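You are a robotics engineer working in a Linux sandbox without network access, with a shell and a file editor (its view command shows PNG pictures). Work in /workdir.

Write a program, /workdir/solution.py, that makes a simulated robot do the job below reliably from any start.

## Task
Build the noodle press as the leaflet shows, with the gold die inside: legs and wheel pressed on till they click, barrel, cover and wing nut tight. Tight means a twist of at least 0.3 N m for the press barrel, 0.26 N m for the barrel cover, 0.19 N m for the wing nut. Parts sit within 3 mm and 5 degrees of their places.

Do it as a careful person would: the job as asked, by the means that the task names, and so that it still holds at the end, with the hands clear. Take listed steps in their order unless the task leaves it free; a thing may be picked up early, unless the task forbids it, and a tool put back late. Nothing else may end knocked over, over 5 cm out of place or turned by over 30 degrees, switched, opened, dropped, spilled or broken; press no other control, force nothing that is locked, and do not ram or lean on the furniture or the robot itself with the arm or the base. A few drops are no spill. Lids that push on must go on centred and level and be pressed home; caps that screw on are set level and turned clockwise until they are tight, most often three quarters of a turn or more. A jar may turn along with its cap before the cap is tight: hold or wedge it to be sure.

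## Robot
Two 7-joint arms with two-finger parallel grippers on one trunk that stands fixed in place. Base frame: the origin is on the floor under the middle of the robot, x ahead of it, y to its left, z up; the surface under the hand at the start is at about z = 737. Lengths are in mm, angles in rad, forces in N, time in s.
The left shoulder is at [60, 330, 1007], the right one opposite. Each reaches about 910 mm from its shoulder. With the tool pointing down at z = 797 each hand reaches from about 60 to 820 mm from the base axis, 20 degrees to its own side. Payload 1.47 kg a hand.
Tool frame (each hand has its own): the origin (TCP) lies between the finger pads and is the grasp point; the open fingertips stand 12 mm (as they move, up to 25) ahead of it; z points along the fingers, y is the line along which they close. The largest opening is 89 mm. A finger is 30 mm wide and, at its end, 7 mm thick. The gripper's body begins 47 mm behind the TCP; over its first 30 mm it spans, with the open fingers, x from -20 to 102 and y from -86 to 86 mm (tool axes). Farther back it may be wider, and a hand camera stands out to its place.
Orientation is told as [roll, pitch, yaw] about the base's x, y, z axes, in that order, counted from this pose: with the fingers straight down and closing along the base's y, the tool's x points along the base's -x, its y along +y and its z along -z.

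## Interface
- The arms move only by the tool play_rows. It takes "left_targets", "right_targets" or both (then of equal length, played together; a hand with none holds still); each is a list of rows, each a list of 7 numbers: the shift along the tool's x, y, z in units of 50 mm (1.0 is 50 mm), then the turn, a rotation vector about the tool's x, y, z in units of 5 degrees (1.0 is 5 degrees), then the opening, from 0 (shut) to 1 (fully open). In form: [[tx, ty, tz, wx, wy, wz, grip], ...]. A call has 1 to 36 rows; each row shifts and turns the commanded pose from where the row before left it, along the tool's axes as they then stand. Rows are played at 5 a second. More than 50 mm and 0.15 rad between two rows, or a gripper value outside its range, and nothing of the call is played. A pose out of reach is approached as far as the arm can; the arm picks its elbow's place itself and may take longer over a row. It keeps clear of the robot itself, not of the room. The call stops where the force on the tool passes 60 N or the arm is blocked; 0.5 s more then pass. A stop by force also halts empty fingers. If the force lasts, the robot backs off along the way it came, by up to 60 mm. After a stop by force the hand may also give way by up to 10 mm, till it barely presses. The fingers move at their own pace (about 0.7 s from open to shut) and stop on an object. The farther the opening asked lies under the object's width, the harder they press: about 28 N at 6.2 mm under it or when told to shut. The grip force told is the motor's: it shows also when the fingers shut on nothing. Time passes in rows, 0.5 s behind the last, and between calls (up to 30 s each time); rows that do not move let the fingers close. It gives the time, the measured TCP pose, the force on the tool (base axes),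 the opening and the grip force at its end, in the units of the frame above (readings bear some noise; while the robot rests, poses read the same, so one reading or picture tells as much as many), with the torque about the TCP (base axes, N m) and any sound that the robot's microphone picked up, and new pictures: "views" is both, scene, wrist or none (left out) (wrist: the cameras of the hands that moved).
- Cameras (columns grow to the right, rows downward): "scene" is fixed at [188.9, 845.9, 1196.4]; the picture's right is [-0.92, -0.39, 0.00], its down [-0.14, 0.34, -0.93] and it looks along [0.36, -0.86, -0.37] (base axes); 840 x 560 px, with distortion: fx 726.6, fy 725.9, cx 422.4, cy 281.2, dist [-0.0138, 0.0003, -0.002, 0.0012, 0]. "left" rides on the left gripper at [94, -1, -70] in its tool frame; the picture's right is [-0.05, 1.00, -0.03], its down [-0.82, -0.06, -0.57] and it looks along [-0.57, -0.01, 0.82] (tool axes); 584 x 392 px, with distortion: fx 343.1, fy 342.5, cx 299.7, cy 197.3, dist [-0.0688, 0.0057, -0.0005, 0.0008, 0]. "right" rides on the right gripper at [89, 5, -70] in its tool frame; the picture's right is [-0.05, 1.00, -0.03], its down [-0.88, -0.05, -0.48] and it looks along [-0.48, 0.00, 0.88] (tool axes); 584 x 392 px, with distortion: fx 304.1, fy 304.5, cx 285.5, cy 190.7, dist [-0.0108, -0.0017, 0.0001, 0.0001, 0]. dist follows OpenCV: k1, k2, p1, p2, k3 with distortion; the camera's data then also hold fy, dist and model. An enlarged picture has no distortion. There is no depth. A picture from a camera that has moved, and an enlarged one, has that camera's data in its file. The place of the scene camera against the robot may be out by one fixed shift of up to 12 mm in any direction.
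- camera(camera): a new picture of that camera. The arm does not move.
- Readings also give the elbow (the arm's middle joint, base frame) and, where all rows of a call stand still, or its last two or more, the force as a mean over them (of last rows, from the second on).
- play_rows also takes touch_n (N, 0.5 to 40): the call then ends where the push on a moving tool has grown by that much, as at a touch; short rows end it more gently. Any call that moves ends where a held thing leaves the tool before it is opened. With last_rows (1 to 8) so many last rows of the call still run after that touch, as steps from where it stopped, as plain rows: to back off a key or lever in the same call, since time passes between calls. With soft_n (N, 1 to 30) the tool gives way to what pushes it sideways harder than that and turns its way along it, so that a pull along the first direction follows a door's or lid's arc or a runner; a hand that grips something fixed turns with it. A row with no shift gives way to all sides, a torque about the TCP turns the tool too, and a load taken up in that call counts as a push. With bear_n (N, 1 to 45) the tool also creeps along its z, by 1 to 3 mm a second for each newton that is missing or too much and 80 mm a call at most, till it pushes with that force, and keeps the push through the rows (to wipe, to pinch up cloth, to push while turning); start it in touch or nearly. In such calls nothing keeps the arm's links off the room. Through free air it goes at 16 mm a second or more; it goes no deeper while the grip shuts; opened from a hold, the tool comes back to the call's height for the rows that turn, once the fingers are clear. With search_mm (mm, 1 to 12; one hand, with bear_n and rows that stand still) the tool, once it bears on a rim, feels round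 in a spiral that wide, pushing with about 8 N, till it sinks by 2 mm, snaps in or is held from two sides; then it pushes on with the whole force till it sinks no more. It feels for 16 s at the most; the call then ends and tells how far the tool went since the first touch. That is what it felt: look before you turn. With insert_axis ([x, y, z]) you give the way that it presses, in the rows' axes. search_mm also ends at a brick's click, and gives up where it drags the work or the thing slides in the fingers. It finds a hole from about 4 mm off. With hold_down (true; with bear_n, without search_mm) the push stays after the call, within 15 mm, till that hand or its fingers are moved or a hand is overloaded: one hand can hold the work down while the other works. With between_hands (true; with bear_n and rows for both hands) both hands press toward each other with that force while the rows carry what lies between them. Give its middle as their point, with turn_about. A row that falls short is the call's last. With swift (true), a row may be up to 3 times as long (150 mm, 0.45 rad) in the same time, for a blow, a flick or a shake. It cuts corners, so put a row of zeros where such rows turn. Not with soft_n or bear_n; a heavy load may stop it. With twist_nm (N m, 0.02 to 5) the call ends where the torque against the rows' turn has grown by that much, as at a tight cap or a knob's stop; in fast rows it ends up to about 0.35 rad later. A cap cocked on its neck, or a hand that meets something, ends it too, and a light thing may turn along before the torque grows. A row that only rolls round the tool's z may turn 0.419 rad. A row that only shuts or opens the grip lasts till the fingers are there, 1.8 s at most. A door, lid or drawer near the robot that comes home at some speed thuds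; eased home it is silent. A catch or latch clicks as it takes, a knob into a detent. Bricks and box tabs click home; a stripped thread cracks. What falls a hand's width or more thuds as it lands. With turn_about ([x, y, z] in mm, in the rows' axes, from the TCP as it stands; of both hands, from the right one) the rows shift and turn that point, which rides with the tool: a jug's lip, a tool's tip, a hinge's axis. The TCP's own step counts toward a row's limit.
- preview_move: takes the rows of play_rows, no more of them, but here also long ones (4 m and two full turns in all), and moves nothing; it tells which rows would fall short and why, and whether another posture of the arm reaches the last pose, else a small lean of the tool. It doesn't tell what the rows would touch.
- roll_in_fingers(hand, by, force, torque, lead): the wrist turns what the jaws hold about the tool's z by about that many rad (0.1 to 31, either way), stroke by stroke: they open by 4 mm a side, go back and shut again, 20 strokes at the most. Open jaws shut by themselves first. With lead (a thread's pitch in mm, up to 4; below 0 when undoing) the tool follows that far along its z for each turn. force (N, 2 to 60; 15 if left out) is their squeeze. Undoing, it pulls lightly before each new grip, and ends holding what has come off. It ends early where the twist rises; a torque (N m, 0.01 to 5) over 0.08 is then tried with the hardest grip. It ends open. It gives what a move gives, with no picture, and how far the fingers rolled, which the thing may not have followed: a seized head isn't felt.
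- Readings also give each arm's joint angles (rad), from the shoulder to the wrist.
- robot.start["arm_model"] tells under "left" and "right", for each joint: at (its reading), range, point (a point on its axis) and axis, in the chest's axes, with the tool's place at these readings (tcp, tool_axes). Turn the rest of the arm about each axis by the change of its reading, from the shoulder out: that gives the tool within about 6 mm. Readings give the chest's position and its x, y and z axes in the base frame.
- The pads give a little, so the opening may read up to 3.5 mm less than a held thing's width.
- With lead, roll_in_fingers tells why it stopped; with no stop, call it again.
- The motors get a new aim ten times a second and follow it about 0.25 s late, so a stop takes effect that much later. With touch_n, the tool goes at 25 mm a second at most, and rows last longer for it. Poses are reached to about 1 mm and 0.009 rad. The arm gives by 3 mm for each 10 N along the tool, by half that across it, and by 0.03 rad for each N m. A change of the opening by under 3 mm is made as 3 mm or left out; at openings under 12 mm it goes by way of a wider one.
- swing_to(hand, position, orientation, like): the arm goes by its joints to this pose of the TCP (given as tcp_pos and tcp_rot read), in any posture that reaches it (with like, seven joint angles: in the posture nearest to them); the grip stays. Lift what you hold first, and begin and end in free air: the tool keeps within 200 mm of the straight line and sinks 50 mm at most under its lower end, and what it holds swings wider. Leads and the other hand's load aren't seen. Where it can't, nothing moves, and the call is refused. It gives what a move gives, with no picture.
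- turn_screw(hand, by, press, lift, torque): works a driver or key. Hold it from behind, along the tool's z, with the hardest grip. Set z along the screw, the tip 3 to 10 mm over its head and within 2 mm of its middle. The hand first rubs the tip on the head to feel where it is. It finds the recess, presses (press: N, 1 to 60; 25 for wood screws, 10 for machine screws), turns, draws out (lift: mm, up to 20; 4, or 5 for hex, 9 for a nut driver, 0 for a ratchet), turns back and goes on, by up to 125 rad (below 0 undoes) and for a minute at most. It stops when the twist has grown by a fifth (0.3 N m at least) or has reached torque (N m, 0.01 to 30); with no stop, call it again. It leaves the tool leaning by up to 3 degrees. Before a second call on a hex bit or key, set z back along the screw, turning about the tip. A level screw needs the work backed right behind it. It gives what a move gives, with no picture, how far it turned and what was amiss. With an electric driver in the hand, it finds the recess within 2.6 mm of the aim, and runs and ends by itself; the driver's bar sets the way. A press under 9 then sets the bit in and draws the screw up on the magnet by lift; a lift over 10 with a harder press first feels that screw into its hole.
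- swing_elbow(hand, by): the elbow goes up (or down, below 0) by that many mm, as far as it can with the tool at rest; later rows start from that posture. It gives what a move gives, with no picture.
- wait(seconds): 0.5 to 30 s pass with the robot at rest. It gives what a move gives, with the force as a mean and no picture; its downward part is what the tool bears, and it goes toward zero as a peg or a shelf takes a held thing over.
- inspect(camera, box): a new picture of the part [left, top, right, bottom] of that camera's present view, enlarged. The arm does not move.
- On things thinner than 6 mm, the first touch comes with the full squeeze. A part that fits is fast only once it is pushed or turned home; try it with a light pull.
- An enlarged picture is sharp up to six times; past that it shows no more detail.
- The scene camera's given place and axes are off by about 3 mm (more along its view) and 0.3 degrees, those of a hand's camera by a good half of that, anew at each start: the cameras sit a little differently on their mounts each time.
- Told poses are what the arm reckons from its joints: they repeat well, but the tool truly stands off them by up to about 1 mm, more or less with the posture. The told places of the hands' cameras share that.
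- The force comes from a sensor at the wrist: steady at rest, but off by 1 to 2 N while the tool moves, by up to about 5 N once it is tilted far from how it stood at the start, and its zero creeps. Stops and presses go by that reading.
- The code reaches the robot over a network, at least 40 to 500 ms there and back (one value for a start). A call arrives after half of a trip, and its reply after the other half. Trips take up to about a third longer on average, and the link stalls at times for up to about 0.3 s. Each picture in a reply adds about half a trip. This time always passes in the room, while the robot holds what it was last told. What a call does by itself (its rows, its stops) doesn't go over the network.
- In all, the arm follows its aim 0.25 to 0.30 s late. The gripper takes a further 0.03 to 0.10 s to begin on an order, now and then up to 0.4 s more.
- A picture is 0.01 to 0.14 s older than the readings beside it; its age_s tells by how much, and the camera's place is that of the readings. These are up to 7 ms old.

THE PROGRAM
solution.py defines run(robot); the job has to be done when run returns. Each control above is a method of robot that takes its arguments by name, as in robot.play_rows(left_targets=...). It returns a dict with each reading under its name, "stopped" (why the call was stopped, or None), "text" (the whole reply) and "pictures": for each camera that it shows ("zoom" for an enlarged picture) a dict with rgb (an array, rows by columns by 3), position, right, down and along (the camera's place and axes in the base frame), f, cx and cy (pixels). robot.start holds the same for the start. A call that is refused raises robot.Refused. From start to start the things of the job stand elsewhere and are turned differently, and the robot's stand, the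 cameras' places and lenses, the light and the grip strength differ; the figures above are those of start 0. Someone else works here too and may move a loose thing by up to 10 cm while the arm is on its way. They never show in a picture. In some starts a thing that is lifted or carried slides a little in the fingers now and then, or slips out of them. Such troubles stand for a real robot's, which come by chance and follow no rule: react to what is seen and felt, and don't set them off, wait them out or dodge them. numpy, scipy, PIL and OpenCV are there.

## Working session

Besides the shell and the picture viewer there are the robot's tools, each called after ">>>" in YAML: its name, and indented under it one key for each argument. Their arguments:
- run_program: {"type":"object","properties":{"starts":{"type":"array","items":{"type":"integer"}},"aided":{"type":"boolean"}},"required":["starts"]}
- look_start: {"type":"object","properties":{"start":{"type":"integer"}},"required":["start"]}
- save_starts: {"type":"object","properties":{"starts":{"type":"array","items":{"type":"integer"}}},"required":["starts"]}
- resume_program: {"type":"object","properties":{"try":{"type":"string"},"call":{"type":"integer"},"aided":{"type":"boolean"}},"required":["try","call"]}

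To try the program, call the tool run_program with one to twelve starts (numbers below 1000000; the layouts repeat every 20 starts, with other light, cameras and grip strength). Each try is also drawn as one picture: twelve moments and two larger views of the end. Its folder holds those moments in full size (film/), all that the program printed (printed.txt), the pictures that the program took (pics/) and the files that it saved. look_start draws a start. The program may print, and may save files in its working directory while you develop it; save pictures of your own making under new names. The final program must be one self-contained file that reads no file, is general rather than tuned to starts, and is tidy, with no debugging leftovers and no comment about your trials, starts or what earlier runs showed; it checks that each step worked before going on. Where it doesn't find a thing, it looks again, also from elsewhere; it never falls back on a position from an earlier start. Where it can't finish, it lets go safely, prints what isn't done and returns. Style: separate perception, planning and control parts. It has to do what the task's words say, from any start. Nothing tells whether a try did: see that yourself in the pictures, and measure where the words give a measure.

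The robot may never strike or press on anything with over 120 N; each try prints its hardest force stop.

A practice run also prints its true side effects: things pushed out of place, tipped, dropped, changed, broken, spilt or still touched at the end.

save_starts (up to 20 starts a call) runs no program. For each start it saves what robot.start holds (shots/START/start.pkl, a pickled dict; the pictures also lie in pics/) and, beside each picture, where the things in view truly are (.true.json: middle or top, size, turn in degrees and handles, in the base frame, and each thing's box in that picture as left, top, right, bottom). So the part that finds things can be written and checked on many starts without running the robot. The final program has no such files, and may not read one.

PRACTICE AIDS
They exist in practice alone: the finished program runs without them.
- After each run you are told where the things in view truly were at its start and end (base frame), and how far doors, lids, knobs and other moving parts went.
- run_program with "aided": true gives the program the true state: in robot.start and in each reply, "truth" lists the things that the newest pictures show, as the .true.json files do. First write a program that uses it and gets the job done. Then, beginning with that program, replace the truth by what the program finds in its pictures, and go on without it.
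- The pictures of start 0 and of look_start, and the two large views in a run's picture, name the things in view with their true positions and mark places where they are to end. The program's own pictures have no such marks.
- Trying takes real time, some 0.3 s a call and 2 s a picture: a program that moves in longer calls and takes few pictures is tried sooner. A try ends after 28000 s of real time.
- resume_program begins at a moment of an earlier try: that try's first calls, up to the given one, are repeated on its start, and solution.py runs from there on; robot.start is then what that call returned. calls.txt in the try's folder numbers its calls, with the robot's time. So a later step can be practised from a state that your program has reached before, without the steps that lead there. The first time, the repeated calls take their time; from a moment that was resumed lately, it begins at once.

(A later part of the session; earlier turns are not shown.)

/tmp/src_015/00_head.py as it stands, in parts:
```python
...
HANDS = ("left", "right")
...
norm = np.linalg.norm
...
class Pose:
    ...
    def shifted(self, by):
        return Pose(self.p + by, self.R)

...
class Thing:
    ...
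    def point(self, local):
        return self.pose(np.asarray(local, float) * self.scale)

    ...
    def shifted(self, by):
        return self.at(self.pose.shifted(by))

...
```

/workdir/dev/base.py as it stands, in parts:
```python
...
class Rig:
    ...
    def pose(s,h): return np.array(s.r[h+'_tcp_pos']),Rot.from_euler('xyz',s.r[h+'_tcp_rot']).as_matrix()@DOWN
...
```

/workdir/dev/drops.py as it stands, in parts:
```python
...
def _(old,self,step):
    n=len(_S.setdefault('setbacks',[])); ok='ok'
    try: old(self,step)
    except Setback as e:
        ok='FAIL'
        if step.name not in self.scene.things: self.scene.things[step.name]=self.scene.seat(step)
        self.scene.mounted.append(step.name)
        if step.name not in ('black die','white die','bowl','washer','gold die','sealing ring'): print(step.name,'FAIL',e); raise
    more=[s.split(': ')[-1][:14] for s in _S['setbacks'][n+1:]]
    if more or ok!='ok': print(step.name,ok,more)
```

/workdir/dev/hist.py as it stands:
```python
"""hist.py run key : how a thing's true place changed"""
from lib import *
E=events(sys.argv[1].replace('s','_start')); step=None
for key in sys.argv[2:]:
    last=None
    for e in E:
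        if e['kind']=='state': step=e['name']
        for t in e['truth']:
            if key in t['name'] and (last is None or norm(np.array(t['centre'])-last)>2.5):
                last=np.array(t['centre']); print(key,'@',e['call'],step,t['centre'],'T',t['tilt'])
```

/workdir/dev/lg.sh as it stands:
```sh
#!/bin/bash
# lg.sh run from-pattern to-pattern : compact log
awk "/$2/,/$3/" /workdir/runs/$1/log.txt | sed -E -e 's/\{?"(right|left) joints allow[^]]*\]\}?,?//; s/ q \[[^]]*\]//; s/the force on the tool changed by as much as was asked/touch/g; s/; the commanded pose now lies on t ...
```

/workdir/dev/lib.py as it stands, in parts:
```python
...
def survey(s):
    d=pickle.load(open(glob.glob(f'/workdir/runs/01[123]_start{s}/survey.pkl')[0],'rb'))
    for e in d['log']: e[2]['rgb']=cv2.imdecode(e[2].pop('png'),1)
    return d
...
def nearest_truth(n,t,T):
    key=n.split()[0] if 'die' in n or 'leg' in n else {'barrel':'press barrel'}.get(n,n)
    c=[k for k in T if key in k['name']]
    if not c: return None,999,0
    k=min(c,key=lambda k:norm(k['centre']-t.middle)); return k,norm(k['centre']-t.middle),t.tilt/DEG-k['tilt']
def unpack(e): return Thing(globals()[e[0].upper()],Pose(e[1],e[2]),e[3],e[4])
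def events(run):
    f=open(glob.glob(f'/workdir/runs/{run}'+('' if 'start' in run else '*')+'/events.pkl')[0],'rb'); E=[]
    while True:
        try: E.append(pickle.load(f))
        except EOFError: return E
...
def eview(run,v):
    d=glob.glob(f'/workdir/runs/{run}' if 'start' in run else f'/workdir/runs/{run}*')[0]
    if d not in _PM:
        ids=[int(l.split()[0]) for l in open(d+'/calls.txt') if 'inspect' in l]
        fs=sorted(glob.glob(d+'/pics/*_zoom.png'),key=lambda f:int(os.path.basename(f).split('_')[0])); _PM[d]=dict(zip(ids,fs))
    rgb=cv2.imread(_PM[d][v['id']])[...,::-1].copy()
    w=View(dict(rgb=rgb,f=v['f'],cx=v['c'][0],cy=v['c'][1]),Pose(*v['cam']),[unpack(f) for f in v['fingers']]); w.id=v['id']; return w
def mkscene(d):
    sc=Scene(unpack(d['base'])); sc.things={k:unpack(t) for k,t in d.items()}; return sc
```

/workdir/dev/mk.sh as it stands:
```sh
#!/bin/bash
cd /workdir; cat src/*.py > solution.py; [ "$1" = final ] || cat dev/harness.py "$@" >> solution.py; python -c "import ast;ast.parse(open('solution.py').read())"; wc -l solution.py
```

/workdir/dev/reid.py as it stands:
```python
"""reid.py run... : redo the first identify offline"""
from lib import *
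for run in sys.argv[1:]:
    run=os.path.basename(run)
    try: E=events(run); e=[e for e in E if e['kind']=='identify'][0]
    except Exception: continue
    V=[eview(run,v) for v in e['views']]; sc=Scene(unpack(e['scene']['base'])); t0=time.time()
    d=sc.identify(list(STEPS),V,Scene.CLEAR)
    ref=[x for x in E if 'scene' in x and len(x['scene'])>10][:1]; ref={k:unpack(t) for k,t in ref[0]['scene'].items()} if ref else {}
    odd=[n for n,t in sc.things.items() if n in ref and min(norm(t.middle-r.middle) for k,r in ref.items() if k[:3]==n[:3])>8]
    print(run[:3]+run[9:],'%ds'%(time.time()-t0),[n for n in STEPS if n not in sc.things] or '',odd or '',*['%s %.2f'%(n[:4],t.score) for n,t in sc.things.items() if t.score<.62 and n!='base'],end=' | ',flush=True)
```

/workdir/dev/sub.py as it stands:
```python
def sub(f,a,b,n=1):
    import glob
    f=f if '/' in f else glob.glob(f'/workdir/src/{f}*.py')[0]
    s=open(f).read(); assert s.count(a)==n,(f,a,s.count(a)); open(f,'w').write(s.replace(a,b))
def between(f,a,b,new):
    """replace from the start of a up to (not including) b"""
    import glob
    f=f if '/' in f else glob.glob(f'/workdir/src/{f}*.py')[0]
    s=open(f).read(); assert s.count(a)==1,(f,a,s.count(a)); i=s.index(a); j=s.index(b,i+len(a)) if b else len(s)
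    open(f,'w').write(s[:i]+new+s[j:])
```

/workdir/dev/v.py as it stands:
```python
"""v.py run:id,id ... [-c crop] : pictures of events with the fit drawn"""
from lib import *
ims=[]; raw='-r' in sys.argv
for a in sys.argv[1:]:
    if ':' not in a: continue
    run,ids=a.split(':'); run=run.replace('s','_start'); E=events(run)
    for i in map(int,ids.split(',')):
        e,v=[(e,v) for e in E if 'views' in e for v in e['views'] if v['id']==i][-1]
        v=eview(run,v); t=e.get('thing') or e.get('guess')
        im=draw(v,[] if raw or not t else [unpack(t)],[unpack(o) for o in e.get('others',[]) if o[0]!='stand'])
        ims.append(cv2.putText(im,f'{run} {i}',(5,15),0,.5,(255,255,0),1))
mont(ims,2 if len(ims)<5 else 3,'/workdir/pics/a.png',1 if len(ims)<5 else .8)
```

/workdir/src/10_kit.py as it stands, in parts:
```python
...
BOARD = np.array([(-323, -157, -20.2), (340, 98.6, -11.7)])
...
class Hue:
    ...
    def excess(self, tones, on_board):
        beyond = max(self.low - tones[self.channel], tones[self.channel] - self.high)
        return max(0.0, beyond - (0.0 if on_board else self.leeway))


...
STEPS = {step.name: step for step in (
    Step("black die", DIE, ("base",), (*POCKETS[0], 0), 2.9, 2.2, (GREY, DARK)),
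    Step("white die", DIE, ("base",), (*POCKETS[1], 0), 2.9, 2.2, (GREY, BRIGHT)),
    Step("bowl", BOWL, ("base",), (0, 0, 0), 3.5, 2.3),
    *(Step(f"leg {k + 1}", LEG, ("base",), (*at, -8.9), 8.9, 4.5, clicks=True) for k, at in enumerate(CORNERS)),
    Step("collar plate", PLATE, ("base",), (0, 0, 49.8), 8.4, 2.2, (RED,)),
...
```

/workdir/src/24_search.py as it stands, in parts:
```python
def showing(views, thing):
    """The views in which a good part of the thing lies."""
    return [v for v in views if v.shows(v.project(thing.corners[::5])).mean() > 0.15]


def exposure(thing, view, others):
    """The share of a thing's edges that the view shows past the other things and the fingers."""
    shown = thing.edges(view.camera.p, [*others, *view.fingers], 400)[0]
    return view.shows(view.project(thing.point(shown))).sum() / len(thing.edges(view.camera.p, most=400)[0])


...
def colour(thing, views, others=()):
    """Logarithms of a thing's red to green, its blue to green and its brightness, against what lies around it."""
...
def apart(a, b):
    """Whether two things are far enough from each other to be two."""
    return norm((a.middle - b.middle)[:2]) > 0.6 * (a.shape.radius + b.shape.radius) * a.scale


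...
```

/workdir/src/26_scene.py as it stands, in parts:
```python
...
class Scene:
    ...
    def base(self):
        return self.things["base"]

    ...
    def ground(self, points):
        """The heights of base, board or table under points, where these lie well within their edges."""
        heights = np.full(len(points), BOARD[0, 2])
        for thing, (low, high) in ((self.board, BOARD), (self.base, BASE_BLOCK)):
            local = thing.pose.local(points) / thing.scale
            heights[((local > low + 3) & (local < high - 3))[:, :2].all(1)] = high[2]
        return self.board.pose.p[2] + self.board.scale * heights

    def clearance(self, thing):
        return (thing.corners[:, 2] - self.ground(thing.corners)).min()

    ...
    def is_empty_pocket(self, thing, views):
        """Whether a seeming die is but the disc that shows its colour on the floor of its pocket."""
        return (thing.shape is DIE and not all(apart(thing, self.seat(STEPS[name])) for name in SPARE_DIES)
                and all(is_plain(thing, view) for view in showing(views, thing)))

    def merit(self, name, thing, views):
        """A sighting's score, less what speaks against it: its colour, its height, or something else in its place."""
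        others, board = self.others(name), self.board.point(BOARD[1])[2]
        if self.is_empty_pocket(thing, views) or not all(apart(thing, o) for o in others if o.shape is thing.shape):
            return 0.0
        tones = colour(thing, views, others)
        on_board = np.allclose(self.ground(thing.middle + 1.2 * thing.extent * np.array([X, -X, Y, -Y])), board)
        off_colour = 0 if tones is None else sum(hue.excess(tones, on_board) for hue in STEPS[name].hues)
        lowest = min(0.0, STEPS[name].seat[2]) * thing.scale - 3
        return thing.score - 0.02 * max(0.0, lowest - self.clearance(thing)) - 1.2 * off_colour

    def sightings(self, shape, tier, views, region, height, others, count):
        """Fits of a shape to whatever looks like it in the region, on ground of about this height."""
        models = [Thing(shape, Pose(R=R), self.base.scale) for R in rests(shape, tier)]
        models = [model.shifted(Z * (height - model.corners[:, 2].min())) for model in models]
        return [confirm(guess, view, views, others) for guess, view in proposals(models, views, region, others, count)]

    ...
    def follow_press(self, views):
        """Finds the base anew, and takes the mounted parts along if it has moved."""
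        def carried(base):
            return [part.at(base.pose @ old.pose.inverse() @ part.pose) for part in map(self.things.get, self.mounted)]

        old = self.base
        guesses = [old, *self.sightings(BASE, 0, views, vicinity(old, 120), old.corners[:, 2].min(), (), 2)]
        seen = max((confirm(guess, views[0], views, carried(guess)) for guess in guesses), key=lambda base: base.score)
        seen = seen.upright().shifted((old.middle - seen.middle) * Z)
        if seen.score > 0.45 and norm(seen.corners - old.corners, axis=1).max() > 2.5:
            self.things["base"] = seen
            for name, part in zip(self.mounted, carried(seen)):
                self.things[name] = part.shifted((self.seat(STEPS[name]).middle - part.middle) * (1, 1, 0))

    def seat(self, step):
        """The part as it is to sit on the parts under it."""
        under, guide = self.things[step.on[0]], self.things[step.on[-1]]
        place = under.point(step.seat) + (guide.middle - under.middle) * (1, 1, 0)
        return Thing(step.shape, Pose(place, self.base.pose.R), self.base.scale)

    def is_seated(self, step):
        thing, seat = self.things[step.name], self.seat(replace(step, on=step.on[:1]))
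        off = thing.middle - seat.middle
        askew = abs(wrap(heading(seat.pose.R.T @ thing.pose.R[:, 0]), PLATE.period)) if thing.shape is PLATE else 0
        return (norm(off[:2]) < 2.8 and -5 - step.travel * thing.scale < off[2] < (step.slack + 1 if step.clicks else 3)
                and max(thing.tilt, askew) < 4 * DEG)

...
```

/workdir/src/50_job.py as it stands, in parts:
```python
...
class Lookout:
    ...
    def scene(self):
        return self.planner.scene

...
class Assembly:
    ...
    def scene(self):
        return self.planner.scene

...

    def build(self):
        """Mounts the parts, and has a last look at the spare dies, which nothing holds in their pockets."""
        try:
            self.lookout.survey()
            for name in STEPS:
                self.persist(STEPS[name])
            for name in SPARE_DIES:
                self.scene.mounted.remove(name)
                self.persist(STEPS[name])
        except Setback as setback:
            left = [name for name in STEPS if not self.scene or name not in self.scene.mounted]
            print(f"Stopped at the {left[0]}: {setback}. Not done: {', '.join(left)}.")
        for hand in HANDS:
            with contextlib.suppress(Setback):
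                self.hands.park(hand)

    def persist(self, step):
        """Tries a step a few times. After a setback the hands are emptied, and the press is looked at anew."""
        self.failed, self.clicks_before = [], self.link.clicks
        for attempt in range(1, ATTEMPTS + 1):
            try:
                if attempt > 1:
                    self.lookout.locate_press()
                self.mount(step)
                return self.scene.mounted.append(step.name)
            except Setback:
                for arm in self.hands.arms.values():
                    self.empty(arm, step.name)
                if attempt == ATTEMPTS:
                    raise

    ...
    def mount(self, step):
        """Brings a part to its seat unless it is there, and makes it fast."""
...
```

>>> run_program:
  starts: [85,90,81,94]
  aided: true

```text
start 85: the program ran to its end; ended at 2100 s after 1143 calls; force stops 0; side effects: np leg3 on the floor; picture: runs/024_start85/film.png
truly, at the start (base frame, mm): catch bowl middle [499.0, 404.0, 761.0], turned -124.0 degrees; collar plate middle [660.0, 244.0, 765.0], turned 43.0 degrees; gold noodle die middle [532.0, -186.0, 757.0], turned -87.0 degrees; sealing ring middle [594.0, 364.0, 755.0], turned -87.0 degrees; press piston middle [707.0, -241.0, 807.0], turned -59.0 degrees; washer middle [621.0, -206.0, 753.0], turned -106.0 degrees; white noodle die middle [526.0, -126.0, 757.0], turned 121.0 degrees; black noodle die middle [535.0, -259.0, 757.0], turned -87.0 degrees; press leg middle [510.0, 292.0, 786.0], turned -9.0 degrees; press leg middle [512.0, 243.0, 786.0], turned -87.0 degrees; press leg middle [492.0, 195.0, 783.0], turned -74.0 degrees; press leg middle [516.0, 146.0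, 786.0], turned 46.0 degrees; press barrel middle [730.0, -173.0, 787.0], turned -132.0 degrees; barrel cover middle [736.0, -312.0, 756.0], turned 132.0 degrees; hand wheel middle [633.0, -290.0, 754.0], turned 106.0 degrees; wing nut middle [466.0, -18.0, 742.0], turned 6.0 degrees
truly, at the end (base frame, mm): catch bowl middle [657.0, 40.0, 775.0], turned -136.0 degrees; collar plate middle [660.0, 244.0, 765.0], turned 43.0 degrees; gold noodle die middle [532.0, -186.0, 757.0], turned -87.0 degrees; sealing ring middle [594.0, 364.0, 755.0], turned -87.0 degrees; press piston middle [707.0, -241.0, 807.0], turned -59.0 degrees; washer middle [621.0, -206.0, 753.0], turned -106.0 degrees; white noodle die middle [628.0, -55.0, 763.0], turned 111.0 degrees; black noodle die middle [697.0, -52.0, 763.0], turned -86.0 degrees; press leg middle [510.0, 292.0, 786.0], turned -9.0 degrees; press leg middle [512.0, 243.0, 786.0], turned -87.0 degrees; press leg middle [492.0, 195.0, 783.0], turned -74.0 degrees; press leg middle [230.0, 138.0, 2.0], turned 79.0 degrees; press barrel middle [730.0, -173.0, 787.0], turned -132.0 degrees; barrel cover middle [736.0, -312.0, 756.0], turned 132.0 degrees; hand wheel middle [633.0, -290.0, 754.0], turned 106.0 degrees; wing nut middle [466.0, -18.0, 742.0], turned 6.0 degrees
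bowl ok ['it slipped out', 'it slipped out']
leg 1 FAIL it is nowhere to be seen
Stopped at the leg 2: it is nowhere to be seen. Not done: leg 2, leg 3, leg 4, collar plate, gold die, sealing ring, barrel, piston, cover, wheel, washer, wing nut.
clock 2100.3 real 2358 calls 1143 tight None

start 90: the program ran to its end; ended at 2673 s after 1362 calls; force stops 0; side effects: none; picture: runs/024_start90/film.png
truly, at the start (base frame, mm): catch bowl middle [751.0, 284.0, 763.0], turned -5.0 degrees; collar plate middle [717.0, 133.0, 767.0], turned -76.0 degrees; gold noodle die middle [562.0, -282.0, 759.0], turned -87.0 degrees; sealing ring middle [621.0, 273.0, 757.0], turned -87.0 degrees; press piston middle [720.0, -318.0, 809.0], turned -4.0 degrees; washer middle [651.0, -302.0, 754.0], turned 113.0 degrees; white noodle die middle [558.0, -208.0, 759.0], turned -87.0 degrees; black noodle die middle [566.0, -355.0, 759.0], turned -87.0 degrees; press leg middle [536.0, 200.0, 788.0], turned 41.0 degrees; press leg middle [539.0, 150.0, 788.0], turned -87.0 degrees; press leg middle [541.0, 101.0, 788.0], turned -16.0 degrees; press leg middle [544.0, 52.0, 788.0], turned -87.0 degrees; press barrel middle [726.0, -248.0, 788.0], turned 120.0 degrees; barrel cover middle [787.0, -397.0, 758.0], turned -115.0 degrees; hand wheel middle [634.0, -407.0, 756.0], turned 50.0 degrees; wing nut middle [517.0, -49.0, 753.0], turned 98.0 degrees
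truly, at the end (base frame, mm): catch bowl middle [687.0, -53.0, 777.0], turned -64.0 degrees; collar plate middle [687.0, -54.0, 828.0], turned -87.0 degrees; sealing ring middle [686.0, -53.0, 842.0], turned 3.0 degrees; press piston middle [686.0, -54.0, 909.0], turned 60.0 degrees; washer middle [686.0, -53.0, 957.0], turned 162.0 degrees; white noodle die middle [657.0, -149.0, 765.0], turned -112.0 degrees; black noodle die middle [728.0, -145.0, 765.0], turned -167.0 degrees; press leg middle [732.0, -4.0, 788.0], turned -11.0 degrees; press leg middle [638.0, -9.0, 788.0], turned 66.0 degrees; press leg middle [643.0, -103.0, 788.0], turned -37.0 degrees; press leg middle [737.0, -98.0, 788.0], turned 154.0 degrees; press barrel middle [687.0, -54.0, 869.0], turned 60.0 degrees; barrel cover middle [687.0, -54.0, 914.0], turned 111.0 degrees; hand wheel middle [686.0, -54.0, 945.0], turned -177.0 degrees; wing nut middle [686.0, -54.0, 969.0], turned 50.0 degrees
leg 4 ok ['relay leg 4']
washer ok ['it slipped out']
wing nut ok ['it slipped out']
clock 2673.2 real 6213 calls 1362 tight [0.93, 0.77, 0.55]

start 81: the program ran to its end; ended at 1215 s after 663 calls; force stops 0; side effects: none; picture: runs/024_start81/film.png
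truly, at the start (base frame, mm): catch bowl middle [744.0, 137.0, 752.0], turned 135.0 degrees; collar plate middle [607.0, -34.0, 761.0], turned -131.0 degrees; gold noodle die middle [445.0, -400.0, 753.0], turned -94.0 degrees; sealing ring middle [561.0, 115.0, 751.0], turned -94.0 degrees; press piston middle [621.0, -480.0, 801.0], turned -97.0 degrees; washer middle [527.0, -428.0, 749.0], turned 77.0 degrees; white noodle die middle [459.0, -323.0, 753.0], turned -158.0 degrees; black noodle die middle [441.0, -469.0, 753.0], turned -94.0 degrees; press leg middle [453.0, 52.0, 778.0], turned -96.0 degrees; press leg middle [471.0, 9.0, 781.0], turned 113.0 degrees; press leg middle [448.0, -26.0, 778.0], turned 115.0 degrees; press leg middle [465.0, -84.0, 781.0], turned 130.0 degrees; press barrel middle [626.0, -401.0, 781.0], turned -124.0 degrees; barrel cover middle [683.0, -582.0, 748.0], turned 95.0 degrees; hand wheel middle [514.0, -557.0, 751.0], turned -36.0 degrees; wing nut middle [557.0, -365.0, 748.0], turned 14.0 degrees
truly, at the end (base frame, mm): catch bowl middle [589.0, -199.0, 770.0], turned 78.0 degrees; collar plate middle [589.0, -199.0, 819.0], turned 176.0 degrees; gold noodle die middle [589.0, -199.0, 830.0], turned -65.0 degrees; sealing ring middle [588.0, -199.0, 832.0], turned 137.0 degrees; press piston middle [621.0, -480.0, 801.0], turned -97.0 degrees; washer middle [527.0, -428.0, 749.0], turned 77.0 degrees; white noodle die middle [549.0, -285.0, 759.0], turned -175.0 degrees; black noodle die middle [617.0, -289.0, 759.0], turned 28.0 degrees; press leg middle [541.0, -241.0, 781.0], turned -116.0 degrees; press leg middle [630.0, -246.0, 781.0], turned 30.0 degrees; press leg middle [547.0, -152.0, 781.0], turned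 149.0 degrees; press leg middle [636.0, -157.0, 781.0], turned 105.0 degrees; press barrel middle [545.0, -348.0, 768.0], turned 60.0 degrees; barrel cover middle [683.0, -582.0, 748.0], turned 95.0 degrees; hand wheel middle [514.0, -557.0, 751.0], turned -36.0 degrees; wing nut middle [560.0, -378.0, 746.0], turned 19.0 degrees
barrel FAIL no hand can get at it
Stopped at the piston: no hand can get at it. Not done: piston, cover, wheel, washer, wing nut.
clock 1215.2 real 1761 calls 663 tight None

start 94: the program ran to its end; ended at 4859 s after 1976 calls; force stops 0; side effects: none; picture: runs/024_start94/film.png
truly, at the start (base frame, mm): catch bowl middle [590.0, 365.0, 757.0], turned 53.0 degrees; collar plate middle [576.0, 238.0, 761.0], turned 26.0 degrees; gold noodle die middle [475.0, -163.0, 753.0], turned -84.0 degrees; sealing ring middle [507.0, 366.0, 751.0], turned -84.0 degrees; press piston middle [653.0, -224.0, 801.0], turned -98.0 degrees; washer middle [561.0, -178.0, 749.0], turned 96.0 degrees; white noodle die middle [468.0, -94.0, 753.0], turned -84.0 degrees; black noodle die middle [482.0, -233.0, 753.0], turned -84.0 degrees; press leg middle [430.0, 293.0, 781.0], turned 157.0 degrees; press leg middle [434.0, 246.0, 781.0], turned -84.0 degrees; press leg middle [439.0, 200.0, 781.0], turned 70.0 degrees; press leg middle [443.0, 153.0, 781.0], turned 28.0 degrees; press barrel middle [677.0, -119.0, 768.0], turned 166.0 degrees; barrel cover middle [739.0, -289.0, 749.0], turned 36.0 degrees; hand wheel middle [566.0, -248.0, 750.0], turned 73.0 degrees; wing nut middle [563.0, -149.0, 748.0], turned 27.0 degrees
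truly, at the end (base frame, mm): catch bowl middle [606.0, 67.0, 770.0], turned 98.0 degrees; collar plate middle [605.0, 67.0, 819.0], turned 11.0 degrees; gold noodle die middle [605.0, 66.0, 830.0], turned -68.0 degrees; sealing ring middle [605.0, 66.0, 832.0], turned -80.0 degrees; press piston middle [606.0, 66.0, 896.0], turned -63.0 degrees; washer middle [606.0, 65.0, 942.0], turned 138.0 degrees; white noodle die middle [589.0, -28.0, 759.0], turned 143.0 degrees; press leg middle [641.0, 119.0, 781.0], turned 148.0 degrees; press leg middle [553.0, 102.0, 781.0], turned -151.0 degrees; press leg middle [570.0, 14.0, 781.0], turned 48.0 degrees; press leg middle [658.0, 31.0, 781.0], turned -139.0 degrees; press barrel middle [605.0, 67.0, 858.0], turned -125.0 degrees; barrel cover middle [605.0, 67.0, 900.0], turned -107.0 degrees; hand wheel middle [606.0, 66.0, 930.0], turned 109.0 degrees; wing nut middle [606.0, 66.0, 953.0], turned 154.0 degrees
white die ok ['the fingers mi']
leg 4 ok ['relay leg 4']
wing nut ok ['it slipped out']
black die FAIL ['the fingers mi', "it doesn't go ", "it doesn't go ", 'the fingers mi', "it doesn't go ", 'the fingers mi', "it doesn't go "]
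white die ok ["it doesn't go ", 'the fingers mi', "it doesn't go ", "it doesn't go ", 'relay white di']
clock 4858.8 real 11551 calls 1976 tight [0.58, 0.7, 0.37]
```

```bash
cd /workdir; export OMP_NUM_THREADS=1 OPENBLAS_NUM_THREADS=1; python dev/hist.py 024s94 black white | cut -c1-80; n=$(grep -n '== black die' runs/024_start94/log.txt | tail -1 | cut -d: -f1); tail -n +$n runs/024_start94/log.txt | grep -v '^  \.' | cut -c1-150 | head -30; n=$(grep -n '== black die' runs/024_start90/log.txt | tail -1 | cut -d: -f1); tail -n +$n runs/024_start90/log.txt | grep -v '^  \.' | cut -c1-150
```

```text
black @ 52 None [482.0, -233.0, 753.0] T 0
black @ 77 black die [506.0, -202.0, 746.0] T 0
black @ 92 black die [626.0, -28.0, 795.0] T 1
black @ 99 black die [627.0, -27.0, 759.0] T 0
black @ 1432 black die [624.0, -25.0, 797.0] T 0
black @ 1441 black die [626.0, -28.0, 794.0] T 1
black @ 1468 black die [627.0, -28.0, 761.0] T 7
black @ 1487 black die [640.0, -20.0, 759.0] T 0
black @ 1501 black die [639.0, -19.0, 792.0] T 0
black @ 1510 black die [639.0, -22.0, 794.0] T 0
black @ 1537 black die [640.0, -20.0, 761.0] T 7
black @ 1551 black die [636.0, -20.0, 791.0] T 4
black @ 1560 black die [636.0, -24.0, 793.0] T 1
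black @ 1587 black die [640.0, -19.0, 762.0] T 9
black @ 1606 black die [650.0, -22.0, 759.0] T 0
black @ 1620 black die [648.0, -21.0, 793.0] T 1
black @ 1656 black die [650.0, -22.0, 762.0] T 8
black @ 1675 black die [667.0, -11.0, 759.0] T 0
black @ 1689 black die [666.0, -12.0, 793.0] T 0
black @ 1723 white die [667.0, -12.0, 759.0] T 0
black @ 1768 white die [663.0, -14.0, 759.0] T 0
black @ 1802 white die [659.0, -14.0, 759.0] T 0
black @ 1973 white die [656.0, -14.0, 759.0] T 0
white @ 52 white die [468.0, -94.0, 753.0] T 0
white @ 122 white die [502.0, -70.0, 746.0] T 0
white @ 168 white die [482.0, 17.0, 746.0] T 0
white @ 213 white die [559.0, -33.0, 796.0] T 0
white @ 220 white die [560.0, -33.0, 759.0] T 0
white @ 1468 black die [558.0, -35.0, 759.0] T 0
white @ 1487 black die [573.0, -32.0, 759.0] T 0
white @ 1560 black die [570.0, -33.0, 759.0] T 0
white @ 1606 black die [583.0, -35.0, 759.0] T 0
white @ 1656 black die [580.0, -36.0, 759.0] T 0
white @ 1675 black die [600.0, -27.0, 759.0] T 0
white @ 1733 white die [603.0, -25.0, 792.0] T 0
white @ 1742 white die [601.0, -28.0, 793.0] T 0
white @ 1753 white die [601.0, -30.0, 795.0] T 0
white @ 1768 white die [598.0, -28.0, 761.0] T 6
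white @ 1784 white die [597.0, -26.0, 790.0] T 1
white @ 1793 white die [594.0, -29.0, 794.0] T 1
white @ 1802 white die [591.0, -25.0, 794.0] T 0
white @ 1818 white die [597.0, -27.0, 762.0] T 9
white @ 1837 white die [618.0, -28.0, 763.0] T 0
white @ 1852 white die [593.0, -29.0, 793.0] T 0
white @ 1861 white die [591.0, -27.0, 794.0] T 1
white @ 1886 white die [618.0, -28.0, 763.0] T 0
white @ 1901 white die [593.0, -26.0, 792.0] T 1
white @ 1919 white die [591.0, -27.0, 794.0] T 0
white @ 1935 white die [618.0, -28.0, 763.0] T 0
white @ 1954 white die [651.0, -159.0, 746.0] T 0
white @ 1962 white die [590.0, -27.0, 794.0] T 0
white @ 1973 white die [589.0, -28.0, 759.0] T 0
== black die mount call 1418 clock 3152.6 real 6619
 recognise [1422, 1424] black die 0.90 [628.0 -29.2 759.5] t0.3 err[1.0 -2.2 0.5] T0 guess [626.0 -26.6 759.3] [-0.32 -0.02 -0.14]
 seated False [2.5 -2.9 0.5]
 plan right cost 14.1 lean -8 x -8 bite 0.5 arc 0
 track 1426 black die 0.84 [627.9 -29.1 758.7] t0.5 err[0.9 -2.1 -0.3] T0 moved [-0.0 0.0 -0.8]
 track 1432 black die 0.87 [624.4 -26.0 795.6] t0.3 err[0.4 -1.0 -1.4] T0 moved [-0.2 0.5 -1.0]
 track 1433 base 0.49 [587.5 35.0 745.7] t0.0 moved [1.7 -0.9 -3.5]
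 insert to [634.5 -36.9 778.2]
 inserted False off [-0.2 -1.2 2.7]
 track 1441 black die 0.86 [626.3 -28.7 793.1] t0.8 err[0.3 -0.7 -0.9] T1 moved [-0.2 0.0 0.0]
 track 1442 base 0.49 [587.2 35.3 744.8] t0.0 moved [-0.2 0.3 -0.9]
 insert to [634.6 -36.7 777.1]
 inserted False off [-1.6 -1.9 3.4]
 track 1450 black die 0.88 [624.9 -29.1 793.1] t0.7 err[-0.1 -1.1 -0.9] T1 moved [0.2 -0.3 -0.0]
 track 1451 base 0.49 [585.5 34.8 744.5] t0.0 moved [-1.8 -0.5 -0.2]
 insert to [632.7 -36.9 776.8]
 inserted False off [-0.9 -1.1 4.1]
!! SETBACK it doesn't go into its seat
 follow [1466, 1468] 0.49 [0.0 0.0 0.0]
 recognise [1472, 1474] black die 0.90 [627.8 -29.7 761.7] t7.4 err[0.8 -1.7 0.7] T7 guess [628.0 -29.0 761.9] [-0.59 -0.01 -0.16]
 seated False [2.9 -2.2 7.3]
 plan right cost 12.3 lean -16 x 8 bite 0.7 arc 0
 track 1476 black die 0.78 [627.4 -29.6 761.0] t7.3 err[0.4 -1.6 0.0] T7 moved [-0.4 0.2 -0.7]
!! SETBACK the fingers missed it
 follow [1485, 1487] 0.63 [9.3 3.8 0.0]
 recognise [1491, 1493] black die 0.88 [640.4 -21.6 759.1] t0.2 err[0.4 -1.6 0.1] T0 guess [627.4 -29.6 761.0] [-0.62 -0.02 -0.21]
 seated False [1.3 -1.3 4.7]
 plan right cost 10.5 lean -8 x -8 bite 0.5 arc 0
 track 1495 black die 0.84 [640.7 -20.7 758.4] t0.4 err[0.7 -0.7 -0.6] T0 moved [0.3 1.0 -0.6]
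 track 1501 black die 0.84 [639.3 -20.3 790.9] t0.4 err[0.3 -1.3 -1.1] T0 moved [-0.3 0.1 -0.1]
== black die mount call 1350 clock 2646.3 real 6194
 recognise [1354, 1356] black die 0.85 [727.6 -146.7 766.8] t0.3 err[-0.4 -1.7 1.8] T0 guess [727.8 -146.2 766.0] [-0.53 -0.09 -0.13]
 seated True [1.3 -1.2 1.2]
== white die mount call 1356 clock 2660.3 real 6204
 recognise [1358, 1360] white die 0.80 [657.2 -150.8 766.9] t0.1 err[0.2 -1.8 1.9] T0 guess [657.2 -150.6 766.1] [-0.64 -0.15  1.05]
 seated True [1.2 -1.9 1.4]
```

```bash
cd /workdir && export OMP_NUM_THREADS=1 OPENBLAS_NUM_THREADS=1; dev/lg.sh 024_start81 '== barrel' 'XXXX' | grep -v '^  \.' | cut -c1-150 | sed -n '5,22p'; dev/lg.sh 024_start85 '== bowl' '== leg' | grep -E '^ [a-z]|SETB|DROP|left the' | sed -E 's/ T \[[^]]*\]//' | cut -c1-150 | head -24; python dev/hist.py 024s85 bowl; python - <<'E'
import cv2,glob
f=sorted(glob.glob('/workdir/runs/024_start81/pics/*_zoom.png'),key=lambda f:int(f.split('/')[-1].split('_')[0]))[-4:]
import numpy as np
ims=[cv2.resize(cv2.imread(x),(584,392)) for x in f]
cv2.imwrite('/workdir/pics/a.png',np.vstack([np.hstack(ims[:2]),np.hstack(ims[2:])]))
E
```

```text
## DROP barrel 7
!! SETBACK it slipped out of the fingers
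 follow [607, 609] 0.70 [0.0 0.0 0.0]
 recognise [611, 613] barrel 0.72 [596.1 -205.5 787.2] t8.8 err[51.1 142.5 19.2] T97 guess [593.5 -227.2 794.4] [ 0.1   0.08 -0.2 ]
 plan NONE
 relay NONE w 0.0
 plan NONE
!! SETBACK no hand can get at it
 follow [615, 617] 0.70 [0.0 0.0 0.0]
 recognise [619, 621] barrel 0.70 [595.6 -199.8 787.1] t5.7 err[50.6 148.2 19.1] T97 guess [596.1 -205.5 793.2] [ 0.13  0.09 -0.34]
 plan NONE
 relay NONE w 0.0
 plan NONE
!! SETBACK no hand can get at it
 follow [623, 625] 0.70 [0.0 0.0 0.0]
 recognise [627, 629] barrel 0.74 [598.0 -200.6 786.5] t8.6 err[53.0 147.4 18.5] T97 guess [595.6 -199.8 793.1] [ 0.23  0.13 -0.36]
 plan NONE
 relay NONE w 0.0
 recognise [194, 196] bowl 0.81 [498.8 404.1 762.3] t0.0 err[-0.2 0.1 1.3] T0 guess [498.5 404.1 761.0] [-0.01  0.03 -0.25]
 plan left cost 1.8 lean -0 x 0 bite 9.0 arc 0
 track 198 bowl 0.82 [498.7 404.2 762.2] t0.1 err[-0.3 0.2 1.2] T0 moved [-0.1 0.1 -0.1]
  . 202 349.0 l 4 [498.7 405.1 803.4] [0.003 0.000 -3.082] F [0.6 0.4 -0.4] w 22.6 3.0 {'stopped': 'stopped in row 4 : the held thing left the tool; t
!! SETBACK it slipped out of the fingers
!! SETBACK it slipped out of the fingers
 follow [207, 209] 0.68 [0.0 0.0 0.0]
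 recognise [211, 213] bowl 0.81 [499.1 401.7 762.4] t0.0 err[0.1 -0.3 1.4] T0 guess [498.6 405.3 761.4] [-0.01  0.04 -0.23]
 plan left cost 1.8 lean -0 x -0 bite 9.0 arc 0
 track 215 bowl 0.85 [499.2 401.8 762.0] t0.1 err[0.2 -0.2 1.0] T0 moved [0.1 0.1 -0.4]
## DROP bowl 7
!! SETBACK it slipped out of the fingers
 follow [225, 227] 0.68 [0.0 0.0 0.0]
 recognise [229, 231] None guess [545.2 296.7 761.4] None
 identify base [657.4 39.8 757.2] 1.1709 [('bowl', 0.76)] doubt []
 recognise [253, 255] bowl 0.81 [527.9 356.4 762.4] t0.0 err[-0.1 -0.6 1.4] T0 guess [527.6 356.4 762.8] [-0.13  0.3  -0.15]
 plan left cost 1.6 lean 0 x -0 bite 9.0 arc 0
 track 257 bowl 0.86 [527.5 356.7 762.2] t0.0 err[-0.5 -0.3 1.2] T0 moved [-0.4 0.3 -0.2]
 track 263 bowl 0.84 [657.0 40.0 813.0] t0.4 err[0.0 0.0 1.0] T0 moved [-0.1 -0.1 0.1]
 track 264 base 0.66 [658.7 15.3 752.8] t0.0 moved [0.1 0.1 0.1]
 insert to [657.5 40.0 794.4]
 inserted True off [-0.4 0.1 1.2]
 track 270 base 0.73 [658.7 15.2 753.2] t0.0 moved [0.0 -0.2 0.3]
 track 271 bowl 0.83 [657.2 39.7 775.9] t0.0 err[0.2 -0.3 0.9] T0 moved [-0.3 -0.1 1.0]
bowl @ 52 None [499.0, 404.0, 761.0] T 0
bowl @ 227 bowl [528.0, 357.0, 761.0] T 0
bowl @ 263 bowl [657.0, 40.0, 812.0] T 0
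bowl @ 270 bowl [657.0, 40.0, 775.0] T 0
```

View /workdir/pics/a.png

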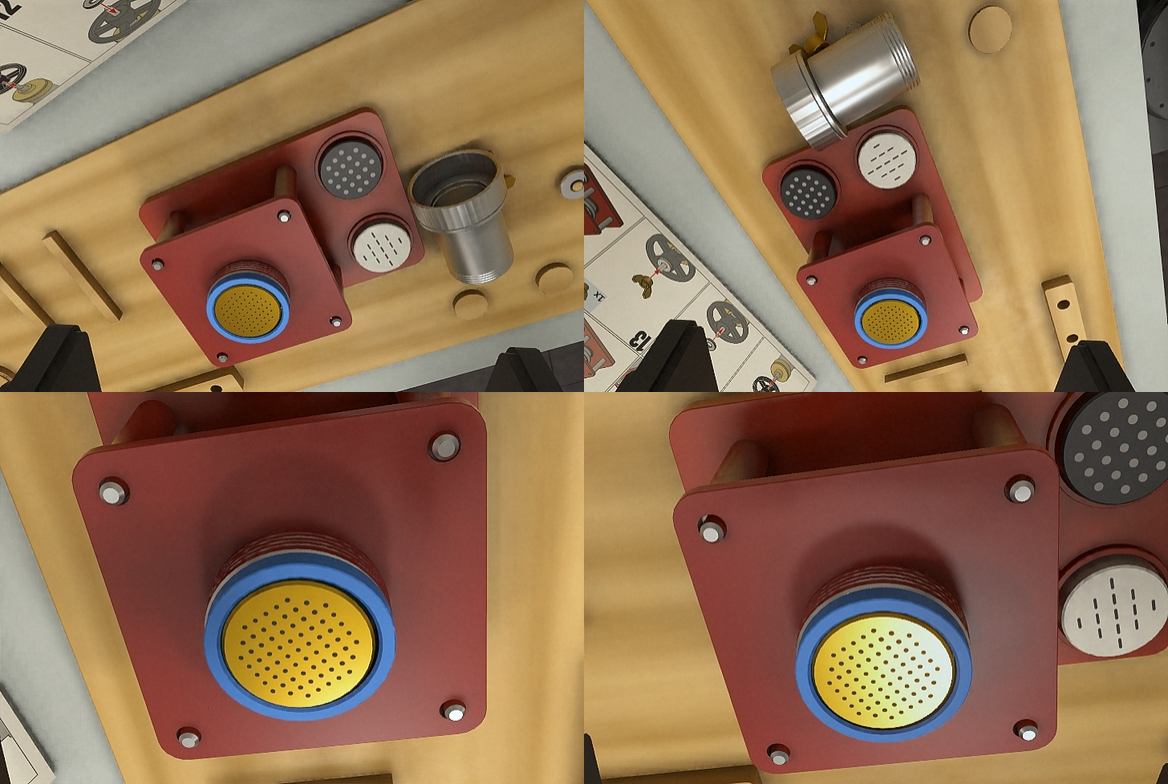

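```bash
cd /workdir/dev && cat > e.py <<'E'
from sub import *
between('26','''    def merit(self''','''    def sightings(''','''    def is_near_seat(self, step, thing):
        return set(step.on) <= set(self.things) and norm(thing.middle - self.seat(step).middle) < 12

    def merit(self, name, thing, views):
        """A sighting's score, less what speaks against it: its colour, its depth, or how little of it would show."""
        step, others, board = STEPS[name], self.others(name), self.board.point(BOARD[1])[2]
        if self.is_empty_pocket(thing, views) or not all(apart(thing, o) for o in others if o.shape is thing.shape):
            return 0.0
        tones = colour(thing, views, others)
        on_board = np.allclose(self.ground(thing.middle + 1.2 * thing.extent * np.array([X, -X, Y, -Y])), board)
        off_colour = 0 if tones is None else sum(hue.excess(tones, on_board) for hue in step.hues)
        if self.is_near_seat(step, thing):
            return thing.score - 1.2 * off_colour
        unseen = 1.3 - sum(exposure(thing, view, others) for view in showing(views, thing))
        return thing.score - 1.2 * off_colour - 0.6 * max(0.0, unseen) - 0.02 * max(0.0, -3 - self.clearance(thing))

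''')
sub('26','''norm(off[:2]) < 2.8 and''','''norm(off[:2]) < 5 and''')
sub('26','''        old = self.base
        guesses''','''        old = self.things["base"] = self.base.shifted((self.board.pose.p - self.base.pose.p) * Z)
        guesses''')
between('50','''    def build(''','''        for hand in HANDS:
            with''','''    def build(self):
        left = list(STEPS)
        try:
            self.lookout.survey()
            while left:
                self.persist(STEPS[left[0]])
                self.scene.mounted.append(left.pop(0))
        except Setback as setback:
            print(f"Stopped at the {left[0]}: {setback}. Not done: {', '.join(left)}.")
''')
sub('50','''                self.mount(step)
                return self.scene.mounted.append(step.name)
''','''                return self.mount(step)
''')
sub('/workdir/dev/drops.py','''        self.scene.mounted.append(step.name)\n''','')
E
PYTHONPATH=. python e.py; cd ..; dev/mk.sh final; python dev/lint.py | head -3; export OMP_NUM_THREADS=1 OPENBLAS_NUM_THREADS=1
cat > dev/remerit.py <<'E'
from lib import *
import collections
R=collections.defaultdict(list)
for d in sorted(glob.glob('/workdir/runs/02[2-4]_*')):
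    run=os.path.basename(d)
    for e in events(run):
        if e['kind']=='recognise' and e['thing']:
            n=e['name']; t=unpack(e['thing']); k,dist,dt=nearest_truth(n,t,e['truth']); sc=mkscene(e['scene']); V=[eview(run,v) for v in e['views']]
            R[t.shape.name,bool(dist<5)].append((round(float(sc.merit(n,t,V)),2),round(t.score,2),run[-2:],V[0].id))
for k,v in R.items(): print(k,len(v),sorted(v)[:3] if k[1] else sorted(v)[-3:])
E
(timeout 570 python dev/reid.py runs/02[2-4]_* > /tmp/a.txt &  timeout 570 python dev/remerit.py; wait; cat /tmp/a.txt)
```

```text
2105 solution.py
undefined set()
unused ['__matmul__', '__call__']
long []
('die', True) 79 [(0.78, 0.78, '94', 1721), (0.79, 0.79, '94', 1938), (0.8, 0.8, '90', 1358)]
('bowl', True) 23 [(0.77, 0.77, '79', 101), (0.77, 0.77, '90', 185), (0.77, 0.77, '90', 231)]
('leg', True) 72 [(0.6, 0.6, '90', 423), (0.61, 0.61, '90', 419), (0.66, 0.67, '79', 139)]
('plate', True) 19 [(0.74, 0.74, '69', 421), (0.75, 0.75, '90', 495), (0.76, 0.76, '90', 474)]
('ring', True) 19 [(0.77, 0.77, '71', 575), (0.79, 0.79, '65', 608), (0.8, 0.8, '69', 525)]
('barrel', True) 21 [(0.62, 0.62, '71', 598), (0.63, 0.63, '90', 693), (0.64, 0.64, '79', 372)]
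('piston', True) 23 [(0.61, 0.61, '69', 715), (0.62, 0.62, '69', 711), (0.62, 0.62, '69', 729)]
('cover', True) 31 [(0.69, 0.69, '90', 851), (0.71, 0.71, '69', 850), (0.73, 0.73, '69', 779)]
('wheel', True) 69 [(0.64, 0.8, '70', 562), (0.74, 0.74, '90', 932), (0.78, 0.78, '69', 954)]
('washer', True) 40 [(0.77, 0.77, '90', 1093), (0.78, 0.78, '70', 589), (0.78, 0.78, '90', 1097)]
('nut', True) 62 [(0.75, 0.75, '69', 1352), (0.76, 0.76, '69', 1348), (0.77, 0.77, '63', 569)]
('die', False) 3 [(0.0, 0.68, '71', 143), (0.0, 0.77, '62', 149), (0.0, 0.93, '71', 160)]
('washer', False) 6 [(-0.4, 0.68, '62', 1225), (-0.18, 0.68, '62', 1217), (0.03, 0.64, '90', 1081)]
('barrel', False) 7 [(-0.11, 0.68, '81', 651), (-0.09, 0.74, '81', 635), (0.12, 0.77, '81', 659)]
('leg', False) 9 [(0.57, 0.57, '85', 1068), (0.58, 0.58, '85', 843), (0.65, 0.65, '85', 1064)]
02263 33s   | 02270 32s   | 02274 32s   | 02279 34s   barr 0.62 wing 0.59 | 02362 34s   wing 0.61 | 02365 37s   | 02369 32s   leg  0.62 wing 0.59 | 02371 39s   | 02481 40s   | 02485 35s   | 02490 33s   wing 0.58 | 02494 36s   cove 0.61 | 
```

```bash
cd /workdir && f(){ dev/lg.sh $1 "$2" "$3" | awk '/DROP/,/XXXX/' | tail -n +6 | grep -B$4 SETBACK | grep -v 'w 88' | sed -E 's/ T \[[^]]*\]//' | cut -c1-150; echo; }; f 024_start90 '== washer' '== wing' 9; f 024_start90 '== wing nut m' '== wing nut t' 10;  f 024_start94 '== wing nut m' '== wing nut t' 10; f 024_start94 '== white' '== bowl' 10 | head -11
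```

```text
  . 1032 1991.5 r 8 touch_n=2 [673.3 -224.0 772.1] [0.003 0.141 -2.688] F [-0.9 1.5 0.4] w 32.9 0.1 ST 5 : touch",  }
  . 1033 1992.8 r 1 [673.2 -223.8 772.6] [0.003 0.141 -2.688] F [-0.8 1.5 0.4] w 23.2 17.9 
  . 1034 1994.4 r 4 [673.3 -223.5 793.8] [0.003 0.141 -2.688] F [-0.9 1.5 0.0] w 23.2 18.2 
  . 1035 1999.1 r 19 [691.0 -54.0 1034.1] [-0.002 0.141 -2.831] F [-1.0 1.3 -0.2] w 23.2 17.5 
 track 1036 washer 0.86 [685.6 -55.8 1007.9] t0.6 err[-0.4 -1.8 -0.1] T180 moved [-0.7 -0.4 -1.2]
 track 1037 wheel 0.77 [687.2 -55.2 944.9] t0.0 err[0.2 -1.2 -0.1] T0 moved [0.3 -0.1 -0.2]
 insert to [692.3 -53.3 983.4]
  . 1038 2001.3 r 2 [692.2 -53.4 1019.8] [0.009 0.155 -2.827] F [-0.9 1.5 -0.1] w 23.2 17.8 
  . 1039 2002.5 r 3 [692.8 -54.1 1003.1] [0.003 0.147 -2.838] F [-0.9 1.3 -0.1] w 21.1 0.0 {'stopped': 'stopped in row 3 : the held thing left the too
!! SETBACK it slipped out of the fingers



 plan left cost 4.5 lean -0 x 0 bite 2.0 arc 0
  . 158 344.9 l 19 [502.6 -70.4 823.3] [0.004 -0.005 -3.021] F [0.6 -0.5 0.2] w 52.8 0.1 
 track 159 white die 0.93 [501.8 -70.4 746.5] t0.2 err[-0.2 -0.4 0.5] T0 moved [-1.0 0.2 0.1]
  . 160 348.0 l 2 [500.9 -70.7 812.8] [0.004 -0.005 -3.014] F [0.3 -0.3 0.1] w 52.8 0.0 
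  . 161 350.9 l 9 touch_n=6 [502.1 -70.4 768.3] [0.000 0.002 -3.012] F [0.2 -0.2 0.1] w 52.8 0.1 
  . 162 352.6 l 1 [502.2 -70.4 768.7] [0.000 0.004 -3.012] F [0.2 -0.1 0.4] w 0.0 21.9 
  . 163 354.5 l 1 [502.2 -70.4 768.6] [0.000 0.002 -3.012] F [0.3 -0.1 0.1] w 53.1 0.0 
  . 164 358.6 l 15 touch_n=8 [502.4 -70.4 833.6] [0.000 0.004 -3.012] F [0.3 -0.4 -0.3] w 53.1 0.0 
!! SETBACK the fingers missed it
--
 track 1753 base 0.51 [618.3 46.0 745.7] t0.0 moved [0.1 0.0 0.2]
```

```bash
cd /workdir && export OMP_NUM_THREADS=1 OPENBLAS_NUM_THREADS=1; python dev/v.py 024s85:1064,843 024s90:419 022s70:562; grep -h 'recognise.* wheel 0' runs/02*/log.txt | awk '{print $5,$NF}' | tr -d ']' | sort -k2 -n | tail -5 | tr '\n' ';'; grep -h 'recognise \[562' runs/022_start70/log.txt; grep -h 'recognise.* leg . 0' runs/024_start85/log.txt | cut -c1-170;  grep -h 'recognise.* leg . 0.* t[5-9][0-9]\.' runs/02[23]*/log.txt runs/024_start9?/log.txt | sed -E 's/.*leg . ([0-9.]+).*(t[0-9.]+) err.*guess \[[^]]*\]/\1 \2/' | tr '\n' ';'
```

```text
0.85 ;0.85 ;0.86 ;0.86 ;0.86 ; recognise [562, 564] wheel 0.80 [634.4 -404.7 756.1] t0.1 err[-0.6 1.3 0.1] T0 guess [633.3 -405.3 756.4] [-0.13  0.26 -0.9 ]
 recognise [273, 275] leg 1 0.82 [516.3 145.4 787.2] t0.1 err[0.3 -0.6 1.2] T0 guess [516.4 145.1 786.1] [ 0.03 -0.04 -0.27]
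 recognise [333, 335] leg 1 0.57 [847.9 -83.8 785.3] t4.1 err[355.9 -278.8 2.3] T0 guess [825.5 -66.8 760.9] [ 0.18 -0.06 -0.98]
 recognise [337, 339] leg 1 0.54 [848.2 -84.7 769.1] t156.9 err[356.2 -279.7 -13.9] T0 guess [847.9 -83.8 785.3] [ 0.12 -0.03 -0.98]
 recognise [373, 375] leg 1 0.56 [847.2 -92.5 765.5] t177.3 err[355.2 -287.5 -17.5] T0 guess [830.8 -106.8 748.8] [ 0.17 -0.06 -0.79]
 recognise [724, 726] leg 1 0.56 [846.3 -92.0 800.8] t0.6 err[354.3 -287.0 17.8] T0 guess [829.8 -97.0 750.1] [ 0.14 -0.05 -0.72]
 recognise [843, 845] leg 1 0.58 [844.1 -82.9 789.2] t157.2 err[352.1 -277.9 6.2] T0 guess [830.6 -106.8 748.8] [ 0.17 -0.03 -0.9 ]
 recognise [847, 849] leg 1 0.57 [846.4 -89.7 781.3] t153.3 err[354.4 -284.7 -1.7] T0 guess [844.1 -82.9 789.2] [ 0.06 -0.03 -0.82]
 recognise [1025, 1027] leg 1 0.54 [852.6 -97.0 769.5] t158.6 err[360.6 -292.0 -13.5] T0 guess [851.7 -115.6 764.9] [ 0.17 -0.03 -0.96]
 recognise [1064, 1066] leg 1 0.65 [846.1 -91.9 807.5] t2.0 err[354.1 -286.9 24.5] T0 guess [829.6 -96.3 750.1] [ 0.15 -0.08 -0.68]
 recognise [1068, 1070] leg 1 0.57 [847.0 -91.2 781.9] t157.0 err[355.0 -286.2 -1.1] T0 guess [846.1 -91.9 807.5] [ 0.15 -0.06 -0.83]
0.83 t90.6 [-0.11  0.26 -0.16];0.82 t90.1 [-0.12  0.24 -0.06];0.83 t90.3 [-0.12  0.24 -0.16];0.67 t96.2 [-0.1   0.19 -0.28];0.82 t89.9 [-0.11  0.19 -0.18];0.79 t90.0 [-0.18  0.36 -0.1 ];0.78 t90.4 [-0.16  0.33  0.03];0.78 t90.3 [-0.14  0.25 -0.04];0.83 t90.3 [-0.18  0.22 -0.2 ];0.80 t89.8 [-0.17  0.18 -0.15];0.88 t90.0 [-0.16  0.2  -0.28];
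```

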